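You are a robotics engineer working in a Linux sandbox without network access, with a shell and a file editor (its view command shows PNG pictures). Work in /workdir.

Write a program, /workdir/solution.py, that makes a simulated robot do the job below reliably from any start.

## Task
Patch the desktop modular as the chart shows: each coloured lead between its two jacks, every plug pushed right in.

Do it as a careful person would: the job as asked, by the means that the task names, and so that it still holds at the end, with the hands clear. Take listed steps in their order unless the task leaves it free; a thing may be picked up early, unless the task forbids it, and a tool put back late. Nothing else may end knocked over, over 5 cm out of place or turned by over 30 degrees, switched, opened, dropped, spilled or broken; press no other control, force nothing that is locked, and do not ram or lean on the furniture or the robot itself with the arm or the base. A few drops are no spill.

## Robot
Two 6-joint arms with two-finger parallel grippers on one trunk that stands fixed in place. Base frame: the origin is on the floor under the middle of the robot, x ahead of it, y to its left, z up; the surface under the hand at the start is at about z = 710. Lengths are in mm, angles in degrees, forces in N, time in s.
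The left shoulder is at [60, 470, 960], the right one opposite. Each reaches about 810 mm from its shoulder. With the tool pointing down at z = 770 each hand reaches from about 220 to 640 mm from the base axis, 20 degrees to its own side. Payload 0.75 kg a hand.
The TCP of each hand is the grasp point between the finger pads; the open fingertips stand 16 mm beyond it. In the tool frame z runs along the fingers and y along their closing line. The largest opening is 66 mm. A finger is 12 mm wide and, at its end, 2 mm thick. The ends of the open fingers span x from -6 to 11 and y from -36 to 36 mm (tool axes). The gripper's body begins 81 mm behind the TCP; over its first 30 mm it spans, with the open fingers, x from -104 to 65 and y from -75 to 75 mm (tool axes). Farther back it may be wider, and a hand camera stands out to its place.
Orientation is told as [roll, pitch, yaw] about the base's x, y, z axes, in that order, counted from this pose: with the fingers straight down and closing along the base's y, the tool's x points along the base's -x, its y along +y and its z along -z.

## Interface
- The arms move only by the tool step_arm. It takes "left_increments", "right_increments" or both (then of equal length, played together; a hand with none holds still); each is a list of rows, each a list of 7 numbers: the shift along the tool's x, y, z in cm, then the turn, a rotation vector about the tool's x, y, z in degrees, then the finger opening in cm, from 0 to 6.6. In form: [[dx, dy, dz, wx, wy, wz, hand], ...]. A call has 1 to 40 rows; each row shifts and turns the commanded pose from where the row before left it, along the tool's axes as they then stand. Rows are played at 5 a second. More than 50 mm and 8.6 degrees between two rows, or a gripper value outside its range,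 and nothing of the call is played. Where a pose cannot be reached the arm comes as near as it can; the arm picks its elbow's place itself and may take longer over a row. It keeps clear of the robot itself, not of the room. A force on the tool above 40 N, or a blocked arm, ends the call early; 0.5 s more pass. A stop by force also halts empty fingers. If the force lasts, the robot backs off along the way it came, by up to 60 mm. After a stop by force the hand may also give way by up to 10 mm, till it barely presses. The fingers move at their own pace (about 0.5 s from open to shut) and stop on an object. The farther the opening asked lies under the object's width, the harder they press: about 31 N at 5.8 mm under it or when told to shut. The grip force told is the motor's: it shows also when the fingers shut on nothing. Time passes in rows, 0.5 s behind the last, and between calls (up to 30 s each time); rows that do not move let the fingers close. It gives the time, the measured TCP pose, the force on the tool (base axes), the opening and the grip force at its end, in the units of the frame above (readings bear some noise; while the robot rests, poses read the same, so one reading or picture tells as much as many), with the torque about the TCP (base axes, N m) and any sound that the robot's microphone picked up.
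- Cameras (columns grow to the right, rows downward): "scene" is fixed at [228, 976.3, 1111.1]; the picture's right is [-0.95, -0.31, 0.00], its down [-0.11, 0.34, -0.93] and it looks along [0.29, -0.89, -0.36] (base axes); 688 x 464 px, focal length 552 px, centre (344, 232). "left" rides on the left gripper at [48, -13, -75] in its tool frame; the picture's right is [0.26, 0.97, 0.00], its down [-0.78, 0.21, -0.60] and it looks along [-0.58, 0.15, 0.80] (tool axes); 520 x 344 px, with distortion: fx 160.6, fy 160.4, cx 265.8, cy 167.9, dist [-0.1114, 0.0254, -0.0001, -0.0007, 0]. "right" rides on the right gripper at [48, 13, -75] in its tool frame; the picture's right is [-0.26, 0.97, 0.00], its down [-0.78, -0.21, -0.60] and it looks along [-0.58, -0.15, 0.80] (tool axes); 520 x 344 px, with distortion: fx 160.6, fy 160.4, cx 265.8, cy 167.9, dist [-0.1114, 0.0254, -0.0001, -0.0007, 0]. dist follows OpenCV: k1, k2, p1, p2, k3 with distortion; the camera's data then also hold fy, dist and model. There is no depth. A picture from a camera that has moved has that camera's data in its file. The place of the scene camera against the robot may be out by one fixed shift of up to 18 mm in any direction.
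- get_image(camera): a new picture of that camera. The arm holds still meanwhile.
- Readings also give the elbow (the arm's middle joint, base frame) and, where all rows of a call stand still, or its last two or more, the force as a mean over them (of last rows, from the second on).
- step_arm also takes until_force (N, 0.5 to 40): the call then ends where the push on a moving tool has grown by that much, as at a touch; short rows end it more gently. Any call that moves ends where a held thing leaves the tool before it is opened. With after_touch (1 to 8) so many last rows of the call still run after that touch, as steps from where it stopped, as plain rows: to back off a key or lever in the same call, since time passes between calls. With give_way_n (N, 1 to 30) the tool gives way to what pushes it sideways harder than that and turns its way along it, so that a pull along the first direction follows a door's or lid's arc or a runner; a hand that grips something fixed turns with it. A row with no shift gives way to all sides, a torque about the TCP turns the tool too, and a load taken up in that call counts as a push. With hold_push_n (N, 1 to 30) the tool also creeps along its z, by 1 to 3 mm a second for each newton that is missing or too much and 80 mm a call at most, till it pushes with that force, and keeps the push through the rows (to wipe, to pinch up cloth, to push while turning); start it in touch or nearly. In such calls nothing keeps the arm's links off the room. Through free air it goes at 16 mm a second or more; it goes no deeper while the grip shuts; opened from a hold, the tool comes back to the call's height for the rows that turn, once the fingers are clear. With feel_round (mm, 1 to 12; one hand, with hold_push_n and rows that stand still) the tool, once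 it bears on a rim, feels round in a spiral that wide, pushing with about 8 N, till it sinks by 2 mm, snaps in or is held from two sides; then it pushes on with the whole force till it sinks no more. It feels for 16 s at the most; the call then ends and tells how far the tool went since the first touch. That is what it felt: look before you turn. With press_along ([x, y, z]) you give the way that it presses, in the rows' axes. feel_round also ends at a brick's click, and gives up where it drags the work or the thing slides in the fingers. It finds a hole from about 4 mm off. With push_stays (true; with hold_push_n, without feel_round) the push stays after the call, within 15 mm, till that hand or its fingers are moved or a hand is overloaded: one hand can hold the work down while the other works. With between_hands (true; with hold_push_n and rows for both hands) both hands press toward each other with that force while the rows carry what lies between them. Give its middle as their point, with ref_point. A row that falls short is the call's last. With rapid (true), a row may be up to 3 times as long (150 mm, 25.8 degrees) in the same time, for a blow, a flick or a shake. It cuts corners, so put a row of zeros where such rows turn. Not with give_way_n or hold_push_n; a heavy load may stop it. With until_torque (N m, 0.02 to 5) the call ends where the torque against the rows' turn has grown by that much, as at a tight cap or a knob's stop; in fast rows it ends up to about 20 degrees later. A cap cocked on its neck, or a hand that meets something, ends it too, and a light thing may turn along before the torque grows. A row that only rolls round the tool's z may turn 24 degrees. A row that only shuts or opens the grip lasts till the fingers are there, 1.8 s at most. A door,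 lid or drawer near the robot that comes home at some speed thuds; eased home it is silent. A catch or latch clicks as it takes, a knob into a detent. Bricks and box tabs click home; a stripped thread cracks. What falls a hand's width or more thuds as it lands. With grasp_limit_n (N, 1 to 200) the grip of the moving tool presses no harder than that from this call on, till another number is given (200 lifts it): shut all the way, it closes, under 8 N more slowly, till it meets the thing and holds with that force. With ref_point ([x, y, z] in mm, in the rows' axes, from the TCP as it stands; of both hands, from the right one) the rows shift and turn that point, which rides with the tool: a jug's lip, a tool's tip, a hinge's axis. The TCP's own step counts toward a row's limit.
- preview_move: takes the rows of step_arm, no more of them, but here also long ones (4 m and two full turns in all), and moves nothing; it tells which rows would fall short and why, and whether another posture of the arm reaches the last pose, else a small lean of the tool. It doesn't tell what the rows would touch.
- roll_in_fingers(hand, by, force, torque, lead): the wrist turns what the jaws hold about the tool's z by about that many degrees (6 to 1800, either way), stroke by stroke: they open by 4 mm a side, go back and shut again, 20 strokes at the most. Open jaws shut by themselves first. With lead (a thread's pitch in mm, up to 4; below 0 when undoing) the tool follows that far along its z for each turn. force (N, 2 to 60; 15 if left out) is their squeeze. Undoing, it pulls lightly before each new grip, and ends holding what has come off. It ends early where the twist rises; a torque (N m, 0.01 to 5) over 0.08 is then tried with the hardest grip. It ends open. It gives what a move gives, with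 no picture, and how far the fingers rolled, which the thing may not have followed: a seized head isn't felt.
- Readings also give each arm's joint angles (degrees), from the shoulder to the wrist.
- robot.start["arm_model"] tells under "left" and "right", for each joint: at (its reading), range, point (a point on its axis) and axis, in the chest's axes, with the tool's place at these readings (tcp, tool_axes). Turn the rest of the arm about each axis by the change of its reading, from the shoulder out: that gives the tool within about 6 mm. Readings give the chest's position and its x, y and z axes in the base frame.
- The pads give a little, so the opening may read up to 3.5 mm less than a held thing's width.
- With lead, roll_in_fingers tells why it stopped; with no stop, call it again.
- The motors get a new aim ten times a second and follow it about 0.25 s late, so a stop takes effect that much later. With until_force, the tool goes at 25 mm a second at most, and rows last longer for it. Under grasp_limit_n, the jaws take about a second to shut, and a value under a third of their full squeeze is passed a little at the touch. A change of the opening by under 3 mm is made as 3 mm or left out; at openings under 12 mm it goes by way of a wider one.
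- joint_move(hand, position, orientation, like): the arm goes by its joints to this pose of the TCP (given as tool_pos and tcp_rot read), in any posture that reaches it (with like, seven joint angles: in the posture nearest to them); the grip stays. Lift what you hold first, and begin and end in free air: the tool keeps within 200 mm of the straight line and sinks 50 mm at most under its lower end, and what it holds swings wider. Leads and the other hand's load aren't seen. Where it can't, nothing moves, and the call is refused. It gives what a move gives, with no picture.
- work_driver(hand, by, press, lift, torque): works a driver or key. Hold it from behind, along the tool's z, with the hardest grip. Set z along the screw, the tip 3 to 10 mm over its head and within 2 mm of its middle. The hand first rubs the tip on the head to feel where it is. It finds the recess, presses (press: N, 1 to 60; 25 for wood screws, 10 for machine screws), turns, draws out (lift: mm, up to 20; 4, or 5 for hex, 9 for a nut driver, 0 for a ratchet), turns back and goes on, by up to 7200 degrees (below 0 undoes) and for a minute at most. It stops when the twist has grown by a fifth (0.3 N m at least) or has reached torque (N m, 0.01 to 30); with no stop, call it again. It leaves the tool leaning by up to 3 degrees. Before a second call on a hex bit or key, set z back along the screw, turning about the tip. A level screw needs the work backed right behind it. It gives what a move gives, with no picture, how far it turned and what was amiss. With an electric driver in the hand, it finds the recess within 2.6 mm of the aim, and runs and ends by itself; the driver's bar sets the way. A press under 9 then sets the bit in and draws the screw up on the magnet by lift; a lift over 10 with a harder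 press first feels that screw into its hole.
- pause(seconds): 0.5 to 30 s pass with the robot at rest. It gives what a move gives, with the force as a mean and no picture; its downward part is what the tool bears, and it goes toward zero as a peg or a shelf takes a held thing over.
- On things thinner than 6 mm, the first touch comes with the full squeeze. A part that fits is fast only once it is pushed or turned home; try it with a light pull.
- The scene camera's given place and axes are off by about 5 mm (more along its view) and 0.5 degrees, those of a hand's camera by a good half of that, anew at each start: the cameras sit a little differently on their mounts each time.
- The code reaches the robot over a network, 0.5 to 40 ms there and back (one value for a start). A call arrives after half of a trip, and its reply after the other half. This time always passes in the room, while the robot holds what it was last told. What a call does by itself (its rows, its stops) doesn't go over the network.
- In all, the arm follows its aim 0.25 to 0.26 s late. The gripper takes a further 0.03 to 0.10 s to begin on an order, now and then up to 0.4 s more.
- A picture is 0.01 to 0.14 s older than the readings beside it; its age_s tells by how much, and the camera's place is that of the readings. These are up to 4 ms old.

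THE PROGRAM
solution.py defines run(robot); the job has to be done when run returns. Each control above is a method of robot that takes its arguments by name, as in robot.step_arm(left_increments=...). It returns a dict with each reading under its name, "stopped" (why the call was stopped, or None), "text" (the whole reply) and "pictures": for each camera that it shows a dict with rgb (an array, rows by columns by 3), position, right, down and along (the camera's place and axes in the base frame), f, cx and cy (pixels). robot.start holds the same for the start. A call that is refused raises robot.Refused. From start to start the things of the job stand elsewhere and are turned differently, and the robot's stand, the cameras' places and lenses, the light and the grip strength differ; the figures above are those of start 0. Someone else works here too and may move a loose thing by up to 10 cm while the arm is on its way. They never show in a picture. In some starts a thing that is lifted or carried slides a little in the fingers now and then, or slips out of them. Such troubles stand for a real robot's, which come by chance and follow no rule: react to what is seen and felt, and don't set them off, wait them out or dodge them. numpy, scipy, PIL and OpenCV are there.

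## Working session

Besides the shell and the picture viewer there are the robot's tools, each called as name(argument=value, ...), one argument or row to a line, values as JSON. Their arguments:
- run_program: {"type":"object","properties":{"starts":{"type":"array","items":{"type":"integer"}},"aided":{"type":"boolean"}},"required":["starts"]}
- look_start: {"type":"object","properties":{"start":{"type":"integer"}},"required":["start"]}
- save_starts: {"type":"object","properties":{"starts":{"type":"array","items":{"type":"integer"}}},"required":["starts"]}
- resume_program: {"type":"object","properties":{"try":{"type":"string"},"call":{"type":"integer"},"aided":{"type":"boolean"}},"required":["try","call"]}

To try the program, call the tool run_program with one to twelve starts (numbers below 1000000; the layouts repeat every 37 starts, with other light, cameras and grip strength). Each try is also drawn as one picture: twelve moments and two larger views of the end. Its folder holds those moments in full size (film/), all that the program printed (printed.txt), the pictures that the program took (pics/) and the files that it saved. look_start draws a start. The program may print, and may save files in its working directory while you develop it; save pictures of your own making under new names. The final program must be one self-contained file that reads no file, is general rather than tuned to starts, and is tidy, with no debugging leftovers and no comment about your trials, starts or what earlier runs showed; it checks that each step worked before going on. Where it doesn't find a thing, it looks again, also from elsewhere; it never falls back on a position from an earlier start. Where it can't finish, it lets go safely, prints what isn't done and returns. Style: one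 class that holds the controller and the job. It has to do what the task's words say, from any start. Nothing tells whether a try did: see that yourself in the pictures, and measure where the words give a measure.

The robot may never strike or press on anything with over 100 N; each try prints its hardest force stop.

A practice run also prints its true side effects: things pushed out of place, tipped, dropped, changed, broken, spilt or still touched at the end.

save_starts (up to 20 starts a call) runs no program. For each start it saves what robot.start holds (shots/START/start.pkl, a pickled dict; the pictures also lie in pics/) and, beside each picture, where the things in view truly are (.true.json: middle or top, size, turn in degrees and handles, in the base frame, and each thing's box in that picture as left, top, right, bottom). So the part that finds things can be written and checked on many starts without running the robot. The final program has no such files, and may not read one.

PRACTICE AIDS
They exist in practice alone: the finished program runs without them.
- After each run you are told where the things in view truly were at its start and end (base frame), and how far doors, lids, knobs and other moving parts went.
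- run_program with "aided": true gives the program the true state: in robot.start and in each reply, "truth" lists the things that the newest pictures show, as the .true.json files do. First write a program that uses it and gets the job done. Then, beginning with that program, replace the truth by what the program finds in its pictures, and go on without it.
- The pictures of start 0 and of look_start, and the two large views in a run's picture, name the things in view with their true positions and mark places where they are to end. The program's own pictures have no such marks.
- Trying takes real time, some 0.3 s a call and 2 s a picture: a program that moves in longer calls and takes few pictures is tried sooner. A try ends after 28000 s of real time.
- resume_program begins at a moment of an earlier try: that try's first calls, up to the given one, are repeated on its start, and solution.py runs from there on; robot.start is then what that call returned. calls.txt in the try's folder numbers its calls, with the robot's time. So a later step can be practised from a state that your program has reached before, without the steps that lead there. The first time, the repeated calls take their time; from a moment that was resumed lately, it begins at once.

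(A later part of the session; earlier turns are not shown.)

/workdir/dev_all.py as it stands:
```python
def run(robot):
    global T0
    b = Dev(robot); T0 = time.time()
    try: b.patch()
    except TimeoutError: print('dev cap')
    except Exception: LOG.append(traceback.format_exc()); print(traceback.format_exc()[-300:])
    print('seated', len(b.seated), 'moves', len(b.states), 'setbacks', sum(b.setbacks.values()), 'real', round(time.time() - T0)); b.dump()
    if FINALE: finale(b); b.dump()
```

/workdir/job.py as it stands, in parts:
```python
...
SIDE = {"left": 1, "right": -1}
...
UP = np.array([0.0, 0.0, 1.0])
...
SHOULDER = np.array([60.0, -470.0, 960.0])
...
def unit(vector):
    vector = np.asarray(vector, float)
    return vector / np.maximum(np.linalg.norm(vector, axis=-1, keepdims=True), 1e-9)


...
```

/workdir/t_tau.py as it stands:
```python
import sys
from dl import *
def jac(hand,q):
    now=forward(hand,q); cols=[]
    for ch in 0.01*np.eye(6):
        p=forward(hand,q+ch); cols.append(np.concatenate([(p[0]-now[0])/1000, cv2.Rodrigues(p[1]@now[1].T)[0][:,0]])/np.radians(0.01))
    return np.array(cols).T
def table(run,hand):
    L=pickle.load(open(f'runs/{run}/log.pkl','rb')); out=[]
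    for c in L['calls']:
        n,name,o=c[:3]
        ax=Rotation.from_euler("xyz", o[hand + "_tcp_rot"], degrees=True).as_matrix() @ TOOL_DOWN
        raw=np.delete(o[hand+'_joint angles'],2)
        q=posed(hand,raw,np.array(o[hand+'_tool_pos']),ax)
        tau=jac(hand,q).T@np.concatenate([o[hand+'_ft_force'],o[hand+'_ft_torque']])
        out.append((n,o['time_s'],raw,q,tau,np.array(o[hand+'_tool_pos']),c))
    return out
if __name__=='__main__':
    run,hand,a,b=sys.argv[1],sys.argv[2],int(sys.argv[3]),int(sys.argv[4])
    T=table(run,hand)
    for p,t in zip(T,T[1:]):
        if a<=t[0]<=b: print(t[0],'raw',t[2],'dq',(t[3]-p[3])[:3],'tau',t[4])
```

```bash
cd /workdir; cat > lg.sh <<'E'
#!/bin/bash
# lg.sh run from to [exclude]
grep -vE "${4:-calibrate|read_chart|survey|lead_order|find_plugs|take_loose  -> True|close_on|swing_to}" runs/$1/log.txt | sed -E 's/ +/ /g; s/plug\(//g; s/\. / /g; s/\.\]/]/g; s/\[ /[/g; s/stopped in row//; s/the force on the tool passed its limit at/FORCE/; s/\(the readings.*//; s/ring_offset/ring/; s/check_hold hold/C/; s/ -> True//; s/lower at/L/; s/ pitch 0//' | awk -v a=${2:-0} -v b=${3:-99999} '$1>=a && $1<=b' | cut -c1-${W:-150}
E
chmod +x lg.sh; ./lg.sh 024_start3
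```

```text
21 STOP step_arm ".3, 0.0, 121.0, 147.8, -0.9, -1.8]\nleft_elbow: [170.9, 360.8, 1224.1]\nleft hand out of reach, approached as far as the arm can: ro
61 ==== yellow t 94 cpu 15 rss 297
65 plan_move -> (grasp(left tilt 45 (0, '[560 268 717] yaw -4 s 1.66)') m 1.3), (0, 1))
73 L [-0.9 -0.3 -2.4] F [-9.8 5.4 9.2] -> 2.42
76 C([45.4 -0.3 -1.2 -0.2 0.3] p 0.90 m 0.72 e 0.83) open 12.5 [([555, 266, 779], 90), ([552, 228, 716], 90)]
79 ring 5 -> ([-0.3 0 0 ], True)
79 hover [([445, 151, 805], 2), ([561, 218, 717], 90)]
82 L [-0.3 -0.8 -9.1] F [-7.6 8.1 5.2] -> 9.07
84 L [2.2 -1.1 -11.1] F [-12.7 11.1 16.3] -> 11.09
84 enter_jack (0, 1) q [52 34 106 -77 35 117] -> (R, [1.2 -1 3 ])
96 push_home tip [3.4 -1.4 -12.6] load [-9.8 8.7 32.5] -> False
99 ==== yellow t 187 cpu 18 rss 297
103 plan_move -> None
103 ==== purple t 191 cpu 19 rss 297
108 plan_move -> (grasp(right tilt 45 (0, '[563 -280 717] yaw 353 s 1.77)') m 1.4), (5, 1))
115 L [0.4 -0.9 -2.8] F [-5.1 -2.8 7.3] -> 2.77
118 C([46.8 0.1 1.5 0 -0.4] p 0.91 m 0.78 e 0.94) open 12.6 [([564, -236, 716], 90), ([559, -280, 776], 90)]
121 ring 3 -> ([0.7 0.4 0 ], True)
121 hover [([594, -220, 717], 90), ([464, -159, 806], 2)]
127 L [2.2 -0.1 -9.4] F [-5 -6 3.9] -> 9.38
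129 L [3.6 0.4 -12.3] F [-11.7 -10.1 16.1] -> 12.27
129 enter_jack (5, 1) q [49 34 105 -76 32 113] -> (R, [0.8 1.3 3.7])
142 push_home tip [5.6 1.3 -13 ] load [-10.7 -9.3 33 ] -> False
145 ==== purple t 297 cpu 22 rss 297
149 plan_move -> None
149 ==== orange t 302 cpu 23 rss 297
154 plan_move -> (grasp(left tilt 45 (0, '[607 353 717] yaw 4 s 1.61)') m 1.2), (0, 0))
163 L [0.6 -1.5 -2.1] F [-10 2.9 7.2] -> 2.13
166 C([45 -0.3 0.1 -0.1 -0.3] p 0.79 m 0.90 e 0.78) open 12.5 [([603, 352, 779], 90), ([604, 314, 716], 90)]
169 ring 6 -> ([0.3 -0 0 ], True)
169 hover [([488, 155, 805], 3), ([601, 280, 718], 82)]
172 L [1.4 -0.4 -9.4] F [-12.9 5.5 4.6] -> 9.39
176 L [1.5 -0.2 -17.8] F [-15.1 9.7 14.9] -> 17.79
176 enter_jack (0, 0) q [21 47 81 -125 -58 67] -> (R, [3.3 -1.6 3.1])
179 ==== orange t 371 cpu 27 rss 297
183 plan_move -> (grasp(left tilt 15 (-10, '[594 264 717] yaw 40 s 1.77)') m 0.5), (1, 1))
189 L [1 -0.9 1.6] F [-15.1 7.3 9.6] -> -1.63
192 C([17.9 -3.4 -0.7 0.8 -1.5] p 0.98 m 0.99 e 0.86) open 12.5 [([489, 153, 766], 1), ([586, 267, 777], 82)]
195 ring 4 -> ([-0.5 0.5 0 ], False)
195 hover [([489, 153, 766], 1), ([449, 88, 805], 5)]
199 L [-0.6 -0.7 -7 ] F [-4.6 8.3 5 ] -> 7.01
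201 L [4 -1 -12.3] F [-4.2 8.4 11.2] -> 12.29
201 enter_jack (1, 1) q [63 51 95 78 -61 -36] -> (R, [-4.7 7.5 4.4])
204 ==== orange t 438 cpu 29 rss 297
204 plan_move -> (grasp(left tilt 36 (0, 0) m 1.4), (3, 2))
207 ring 5 -> ([0.5 -0.8 0 ], True)
207 measure_standing [([489, 153, 766], 1), ([450, 88, 772], 1)] -> (12.00, 0.89)
207 ring 5 -> ([0.5 -0.8 0 ], True)
211 grip_standing
213 STOP step_arm ' 5 (left hand): FORCE 40 N 
215 STOP step_arm ' 4 (left hand): FORCE 40 N 
216 take_standing
217 STOP step_arm ' 3 (left hand): FORCE 40 N 
221 ring 14 -> ([-1.6 1 0 ], True)
221 hover [([417, -38, 806], 4), ([449, 88, 772], 1)]
224 L [1.7 -1.3 -0.6] F [-5.6 12.7 5.8] -> 0.59
227 L [-1.1 -1.5 -1.8] F [-6 14 7.8] -> 1.46
231 L [-1.4 -1.5 -2.3] F [-6.8 14.8 8.6] -> 1.74
234 L [1.1 -0.5 -0.6] F [-6.6 12.5 8.5] -> -0.62
238 L [-0.4 -0.4 -1.2] F [-7.7 13.1 7.3] -> 0.60
242 L [0.3 -0.1 -0.9] F [-6.7 14 10.1] -> 0.05
247 L [-2.3 -1 -9.9] F [-5.5 13.8 6 ] -> 8.98
249 L [0.8 -1.5 -13.8] F [-8.7 17.2 12 ] -> 12.89
249 enter_jack (3, 2) q [68 54 71 109 -46 -74] -> (R, [-0.4 -2.6 2.7])
263 heard snap
264 push_home tip [-0.4 -0.1 -30.5] load [-4.4 10.9 15.7]
267 ==== orange t 602 cpu 34 rss 297
267 plan_move -> (grasp(right tilt 36 (1, 1) m 1.5), (5, 0))
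273 ring 8 -> ([-3 0.3 0 ], True)
273 measure_standing [([417, -39, 754], 1), ([448, 89, 771], 1)] -> (6.50, 0.07)
273 ring 8 -> ([-3 0.3 0 ], True)
276 grip_standing -> False
276 take_standing -> False
276 ==== orange t 633 cpu 35 rss 297
297 plan_move -> (grasp(left tilt 33 (0, '[448 65 783] yaw 255 pitch 1 s 1.07)') m 1.4), (2, 2))
306 L [-0.4 1.7 1.3] F [-7.4 4.1 12 ] -> -1.30
309 C([33.7 -5.2 0.5 0.6 -0.8] p 0.34 m 0.89 e 0.41) open 11.8 [([417, -39, 754], 0), ([448, 90, 826], 3)]
313 ring 13 -> ([-1.5 0.3 0 ], True)
313 hover [([417, -39, 754], 0), ([425, 26, 817], 88)]
319 L [0.2 1.1 -11 ] F [-3.1 10.4 5.6] -> 11.04
323 L [-1 0.7 -27.1] F [-4.1 11.2 4.2] -> 27.05
323 enter_jack (2, 2) q [68 52 83 -75 53 121] -> (R, [4.3 -12.3 -7 ])
326 ==== orange t 744 cpu 40 rss 297
326 plan_move -> (grasp(right tilt 36 (2, 2) m 1.6), (5, 0))
332 ring 12 -> ([-1.9 0.5 0 ], True)
332 measure_standing [([417, -39, 754], 0), ([423, 25, 751], 90)] -> (-5.00, 0.39)
332 ring 12 -> ([-1.9 0.5 0 ], True)
339 grip_standing -> False
339 take_standing -> False
339 ==== orange t 768 cpu 43 rss 297
339 plan_move -> (grasp(right tilt 36 (2, 2) m 1.5), (5, 0))
342 ring 10 -> ([-2.4 0.3 0 ], True)
342 measure_standing [([417, -39, 754], 0), ([426, 20, 751], 90)] -> (-4.00, 0.11)
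342 ring 10 -> ([-2.4 0.3 0 ], True)
345 grip_standing -> False
345 take_standing -> False
345 ==== orange t 777 cpu 44 rss 297
350 plan_move -> (grasp(left tilt -15 (0, '[431 18 751] yaw 51 s 1.60)') m -0.2), None)
355 L [0.3 3.3 4.6] F [2.4 -3.7 3.3] -> -4.61
358 C([-24.6 5.6 -2.1 -0.2 -0.2] p 0.72 m 0.60 e 0.39) open 11.8 [([417, -39, 754], 1), ([428, 20, 809], 90)]
364 L [0.6 -0.1 7.4] F [-10.6 4 6.3] -> -7.45
366 lay_down ([424.6 255.8 724.9]) -> None
366 ==== orange t 830 cpu 46 rss 297
370 plan_move -> (grasp(left tilt 45 (-10, '[448 215 717] yaw 351 s 1.35)') m 0.9), (2, 2))
379 L [3.3 1 0.9] F [-6.5 8.6 16.1] -> -0.94
382 C([39.3 -3.5 -0.5 0.5 -2.3] p 0.72 m 0.95 e 0.71) open 11.8 [([417, -38, 754], 0), ([436, 213, 779], 96)]
386 ring 12 -> ([-1.7 0.5 0 ], True)
386 hover [([417, -38, 754], 0), ([411, 23, 805], 1)]
390 L [1.1 -1.7 -8.6] F [-4.5 8.1 4.1] -> 8.60
392 L [1.8 -1.9 -12 ] F [-8.2 15.1 10.7] -> 12.02
392 enter_jack (2, 2) q [67 49 81 -67 51 111] -> (R, [0.4 -2.3 -5.8])
395 ==== green t 911 cpu 48 rss 339
```

```bash
cd /workdir && cat > t_push.py <<'E'
import sys
from t_tau import *
np.set_printoptions(precision=1)
run,hand,a,b=sys.argv[1],sys.argv[2],int(sys.argv[3]),int(sys.argv[4])
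for n,t,raw,q,tau,pos,c in table(run,hand):
    if a<=n<=b:
        o=c[2]; J=jac(hand,q); F=np.array(o[hand+'_ft_force']); r=unit((pos-SHOULDER*[1,-SIDE[hand],1])*[1,1,0])
        print(n,pos,'q',q,'lag',c[3][1] if len(c)>3 else '','F rad/tan/z',np.array([F@r,F@np.cross(UP,r),F[2]]),'T',np.array(o[hand+'_ft_torque']),'JtF',J[:3].T@F)
E
python3 t_push.py 024_start3 left 78 97;  python3 t_push.py 024_start3 left 166 176; python3 t_push.py 024_start3 left 209 217
```

```text
78 [446.  156.2 836.8] q [ 52.6  28.2 110.  -78.5  36.3 117.9] lag [ 0.2 -0.1 -0.4 -0.1  0.  -0.2] F rad/tan/z [ 1.6 -0.   3. ] T [ 0.1 -0.1  0.2] JtF [ 0.  -1.6 -1.4 -0.4  0.1  0. ]
80 [448.  156.2 818.4] q [ 52.4  31.1 108.9 -79.1  36.1 118.2] lag [ 0.  -0.2 -1.3  0.4  0.2 -0.6] F rad/tan/z [-8.5  1.4  4.4] T [0.1 0.  0.1] JtF [-0.7 -0.9  1.9  0.4  1.1  0. ]
81 [448.6 154.1 811. ] q [ 52.4  32.4 108.  -78.9  36.1 118.1] lag [-0.  -0.1 -1.1  0.2  0.3 -0.4] F rad/tan/z [-8.2  1.3  4.5] T [0.  0.  0.1] JtF [-0.7 -1.   1.8  0.4  1.   0. ]
82 [449.  153.7 806.3] q [ 52.4  33.2 107.7 -79.   36.1 118.2] lag [-0.  -0.2 -1.1  0.3  0.3 -0.5] F rad/tan/z [-11.    1.5   5.2] T [-0.1  0.2  0. ] JtF [-0.7 -0.8  2.7  0.6  1.3  0. ]
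83 [449.9 152.8 804.8] q [ 52.5  33.6 107.4 -79.5  36.2 118.1] lag [-0.1  0.2 -1.3  0.8  0.1 -0.5] F rad/tan/z [-13.2   1.4  10.3] T [-0.   0.4 -0.1] JtF [-0.7 -3.   2.1  0.5  1.8  0. ]
84 [451.3 152.5 804.3] q [ 52.5  34.  106.7 -78.6  36.6 117.1] lag [-0.1  0.7 -1.1 -0.  -0.3  0.6] F rad/tan/z [-16.9   0.6  16.3] T [-0.   0.3 -0.1] JtF [-0.3 -5.4  1.7  0.4  2.3  0. ]
85 [451.5 152.5 804.3] q [ 52.5  34.  106.9 -79.3  36.7 117.9] lag [-0.   0.6 -0.5 -0.4 -0.5  1.3] F rad/tan/z [-11.1  -1.5  16.8] T [0.1 0.4 0. ] JtF [ 0.8 -6.6 -0.7 -0.2  1.6  0. ]
86 [451.5 152.6 804.4] q [ 52.5  34.  107.2 -80.4  36.6 119.2] lag [-0.   0.8 -0.4  0.1 -0.5  1. ] F rad/tan/z [-7.7 -1.2 18.4] T [0.1 0.4 0.1] JtF [ 0.6 -7.9 -2.4 -0.6  1.6  0. ]
87 [451.5 152.7 804.4] q [ 52.5  34.  107.3 -80.9  36.7 119.7] lag [-0.   1.  -0.3  0.3 -0.7  1. ] F rad/tan/z [-8.5 -0.8 19.7] T [0.2 0.4 0. ] JtF [ 0.4 -8.4 -2.4 -0.7  1.8  0. ]
88 [451.5 152.7 804.4] q [ 52.6  34.  107.5 -81.7  36.7 120.7] lag [-0.1  1.2 -0.4  1.  -0.9  0.5] F rad/tan/z [-10.9  -0.9  22.8] T [0.3 0.4 0.1] JtF [ 0.4 -9.6 -2.4 -0.7  2.2 -0. ]
89 [451.5 152.8 804.4] q [ 52.6  34.  107.5 -81.6  36.8 120.6] lag [-0.1  1.3 -0.1  1.  -1.1  0.8] F rad/tan/z [-11.1   1.3  22.4] T [ 0.3 -0.1 -0.1] JtF [-0.7 -9.2 -2.  -0.6  2.6  0. ]
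90 [451.6 152.8 804.4] q [ 52.6  34.  107.6 -81.9  36.7 120.9] lag [-0.2  1.4  0.   1.3 -1.3  0.7] F rad/tan/z [-14.6   0.9  26.3] T [ 0.2 -0.2 -0.1] JtF [ -0.5 -10.6  -1.8  -0.6   3.    0. ]
91 [451.7 152.8 804.3] q [ 52.5  34.  107.6 -81.9  36.6 120.7] lag [-0.2  1.6  0.3  1.2 -1.3  1.1] F rad/tan/z [-8.  -2.1 27.6] T [ 0.5 -0.1  0.3] JtF [  1.1 -12.4  -4.8  -1.3   2.2   0. ]
92 [451.7 152.9 804.3] q [ 52.5  34.  107.7 -82.2  36.6 121.2] lag [-0.2  1.8  0.3  1.7 -1.4  0.8] F rad/tan/z [-12.5  -0.6  29.6] T [ 0.6 -0.3  0.1] JtF [  0.3 -12.6  -3.6  -1.    2.9   0. ]
93 [451.7 153.  804.3] q [ 52.5  34.  107.6 -81.9  36.5 120.9] lag [-0.2  2.   0.5  1.6 -1.5  1.2] F rad/tan/z [-9.8  0.7 30.3] T [ 0.3 -0.2 -0.1] JtF [ -0.3 -13.3  -4.7  -1.3   3.   -0. ]
94 [451.8 153.  804.3] q [ 52.5  34.  107.5 -81.6  36.6 120.5] lag [-0.2  2.1  0.7  1.3 -1.7  1.6] F rad/tan/z [-10.3  -1.8  34. ] T [ 0.5 -0.1  0.2] JtF [  0.9 -15.2  -5.7  -1.5   2.9   0. ]
95 [452.1 153.6 803. ] q [ 52.2  34.  107.7 -81.8  35.9 121.5] lag [ 0.1  2.4  0.7  1.6 -1.2  0.9] F rad/tan/z [-6.9 -0.4 31.7] T [ 0.4 -0.1  0.1] JtF [  0.2 -14.5  -6.2  -1.6   2.7   0. ]
96 [452.1 153.7 802.9] q [ 52.2  34.  107.8 -82.   35.8 121.6] lag [ 0.2  2.7  0.5  1.9 -1.   0.7] F rad/tan/z [-11.5   0.6  35.5] T [0.3 0.  0.2] JtF [ -0.3 -15.6  -5.5  -1.5   3.5   0. ]
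97 [451.7 153.  802.4] q [ 52.3  34.1 107.5 -81.4  35.9 120.8] lag [ 0.1 -1.2 -0.5 -0.6 -0.1  0.8] F rad/tan/z [-3.2 -0.4 -0.6] T [0.2 0.  0.1] JtF [0.2 0.8 1.3 0.3 0.  0. ]
167 [497.5 160.1 865.6] q [  20.9   37.5   82.6 -129.8  -60.3   74.3] lag [ 0.1 -0.3 -1.1  0.2 -0.2  0.1] F rad/tan/z [-11.9  -2.8   1.4] T [ 0.  -0.1  0. ] JtF [ 1.5  0.4  3.2 -0.7 -2.2  0. ]
168 [497.9 161.6 827.8] q [  20.8   40.8   85.1 -126.1  -55.6   66.9] lag [-0.1 -0.6  0.4  0.8  0.4 -0.3] F rad/tan/z [3.6 0.6 3.1] T [ 0.   0.2 -0.2] JtF [-0.3 -2.1 -2.   0.7  0.5  0. ]
170 [499.1 161.6 811.3] q [  20.7   43.1   84.2 -125.7  -55.1   66.4] lag [-0.  -0.3 -1.1  0.4 -0.1  0.2] F rad/tan/z [-10.2  -2.4   3.4] T [ 0.   0.1 -0.2] JtF [ 1.3 -0.2  2.5 -0.5 -1.9  0. ]
171 [498.4 159.3 801.4] q [  21.    44.6   83.4 -125.7  -55.1   66.8] lag [ 0.1 -0.5 -0.8  0.4 -0.1 -0.2] F rad/tan/z [-12.5  -2.7   3.3] T [ 0.  -0.1  0.2] JtF [ 1.5  0.3  3.3 -0.7 -2.3  0. ]
172 [498.7 159.4 797.4] q [  21.    45.2   83.  -125.7  -55.2   66.6] lag [ 0.2 -0.4 -0.9  0.3 -0.1  0. ] F rad/tan/z [-13.7  -3.    4.6] T [ 0.2 -0.1  0.1] JtF [ 1.6 -0.1  3.4 -0.7 -2.6 -0. ]
173 [499.2 159.4 795.2] q [  20.9   45.7   82.7 -125.6  -55.4   67.1] lag [ 0.2 -0.1 -1.   0.3  0.1 -0.5] F rad/tan/z [-13.2  -1.8   7.7] T [ 0.2  0.1 -0.1] JtF [ 0.9 -1.8  2.4 -0.4 -2.5  0. ]
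174 [499.7 159.4 790.1] q [  20.9   46.5   82.2 -125.6  -55.4   66.8] lag [ 0.3 -0.2 -1.1  0.2  0.1 -0.2] F rad/tan/z [-14.2  -1.    7.3] T [ 0.2  0.3 -0.2] JtF [ 0.5 -1.4  2.8 -0.7 -2.5  0. ]
175 [499.8 159.2 789. ] q [  20.8   46.8   82.  -125.5  -55.5   66.9] lag [ 0.3  0.1 -1.1  0.2  0.3 -0.3] F rad/tan/z [-16.3  -2.    9.9] T [0.1 0.1 0.1] JtF [ 1.1 -2.4  2.8 -0.5 -3.1  0. ]
176 [500.1 159.2 788.9] q [  20.8   46.9   81.7 -125.6  -55.7   67.1] lag [ 0.3  0.5 -1.3  0.3  0.5 -0.5] F rad/tan/z [-17.9  -0.8  14.9] T [ 0.3  0.2 -0.2] JtF [ 0.4 -4.8  1.9 -0.3 -3.4  0. ]
209 [486.6 157.6 790.7] q [  18.5   53.6   73.7   58.    71.9 -122.7] lag [ 0.2 -0.3 -1.1  0.3  0.2  0.3] F rad/tan/z [-11.1  -2.3   5.4] T [-0.2  0.2 -0.1] JtF [ 1.2 -0.8  2.1 -0.5  2.3  0. ]
210 [487.3 158.1 789.1] q [  18.4   53.9   73.5   57.9   71.9 -122.7] lag [-0.2 -0.5 -0.9  0.3  0.1  0.3] F rad/tan/z [-11.9  -4.    3.9] T [ 0.  -0.1  0. ] JtF [ 2.1  0.2  2.9 -0.7  2.5  0. ]
211 [487.8 158.1 789.2] q [  18.4   53.9   73.4   58.    72.  -122.2] lag [-0.1 -0.5 -0.8  0.3  0.1 -0.2] F rad/tan/z [-12.9  -4.8   4.8] T [ 0.  -0.1  0.2] JtF [ 2.6 -0.1  3.  -0.7  2.8 -0. ]
212 [487.7 158.1 789.1] q [  18.4   53.9   73.4   58.    71.9 -122.2] lag [ 0.  -1.3 -0.4 -0.   0.   0. ] F rad/tan/z [ 2.5  0.3 -1.3] T [-0.1  0.1  0. ] JtF [-0.2  0.2 -0.4  0.1 -0.5  0. ]
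213 [486.1 159.3 790.1] q [  18.5   53.4   73.7   57.    71.8 -122.1] lag  F rad/tan/z [-6.5 -2.9 -0.1] T [-0.1  0.   0. ] JtF [ 1.5  1.2  2.1 -0.6  1.2  0. ]
214 [486.1 159.3 790. ] q [  18.5   53.3   73.9   57.    71.6 -122.2] lag [ 0.  -1.2 -0.5 -0.   0.2  0.1] F rad/tan/z [ 6.   1.6 -3.2] T [-0.1  0.2 -0.2] JtF [-0.8  0.5 -1.2  0.2 -1.3  0. ]
215 [485.2 159.9 790.2] q [  18.6   53.    74.1   56.5   71.5 -121.9] lag  F rad/tan/z [ 0.2 -0.1  0.2] T [ 0.1  0.1 -0.2] JtF [ 0.1 -0.1 -0.1  0.1 -0.   0. ]
216 [485.3 159.8 790.2] q [  18.6   53.1   74.1   56.5   71.5 -121.8] lag [ 0.  -1.3 -0.3  0.  -0.  -0. ] F rad/tan/z [ 0.6 -0.1 -1.7] T [-0.1  0.2 -0.1] JtF [ 0.   0.8  0.2 -0.1 -0.2  0. ]
217 [484.5 159.9 792.5] q [  18.8   52.2   75.    56.4   70.8 -122.4] lag  F rad/tan/z [-8.5 -4.7  1. ] T [-0.1 -0.2  0.2] JtF [ 2.5  1.1  2.7 -0.6  1.8  0. ]
```

```bash
cd /workdir && ls && wc -l src/*.py dev_wrap.py dev_all.py
```

```text
base.py
cal_006_start10.pkl
cal_006_start47.pkl
cam.py
common.py
dev10.py
dev_all.py
dev_cfg.py
dev_h1.py
dev_many.py
dev_state.py
dev_survey.py
dev_wrap.py
dev_x.py
dl.py
exp1.py
exp2.py
exp3.py
exp4.py
exp5.py
exp6.py
job.py
kin.py
kin_.py
lg.sh
mk.sh
mkres.py
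montage.py
pics
rings.py
runs
shots
solution.py
src
src_ctx3
src_ctx4
start0
t_cal.py
t_cal2.py
t_cal3.py
t_calls.py
t_chart.py
t_col.py
t_cross.py
t_cue.py
t_det.py
t_dim.py
t_fric.py
t_fric2.py
t_fric3.py
t_fric4.py
t_fric5.py
t_fric6.py
t_h2.py
t_hold.py
t_hold2.py
t_hov.py
t_k.py
t_lev.py
t_many.py
t_model.py
t_or.py
t_plan.py
t_pnp.py
t_push.py
t_recal.py
t_reg.py
t_reg2.py
t_rep.py
t_stiff.py
t_tau.py
t_worst.py
v
v.png
  295 src/10_head.py
  164 src/20_vision.py
  453 src/30_class.py
  192 src/40_plugs.py
  164 src/50_plan.py
  220 src/60_job.py
  106 dev_wrap.py
    8 dev_all.py
 1602 total
```

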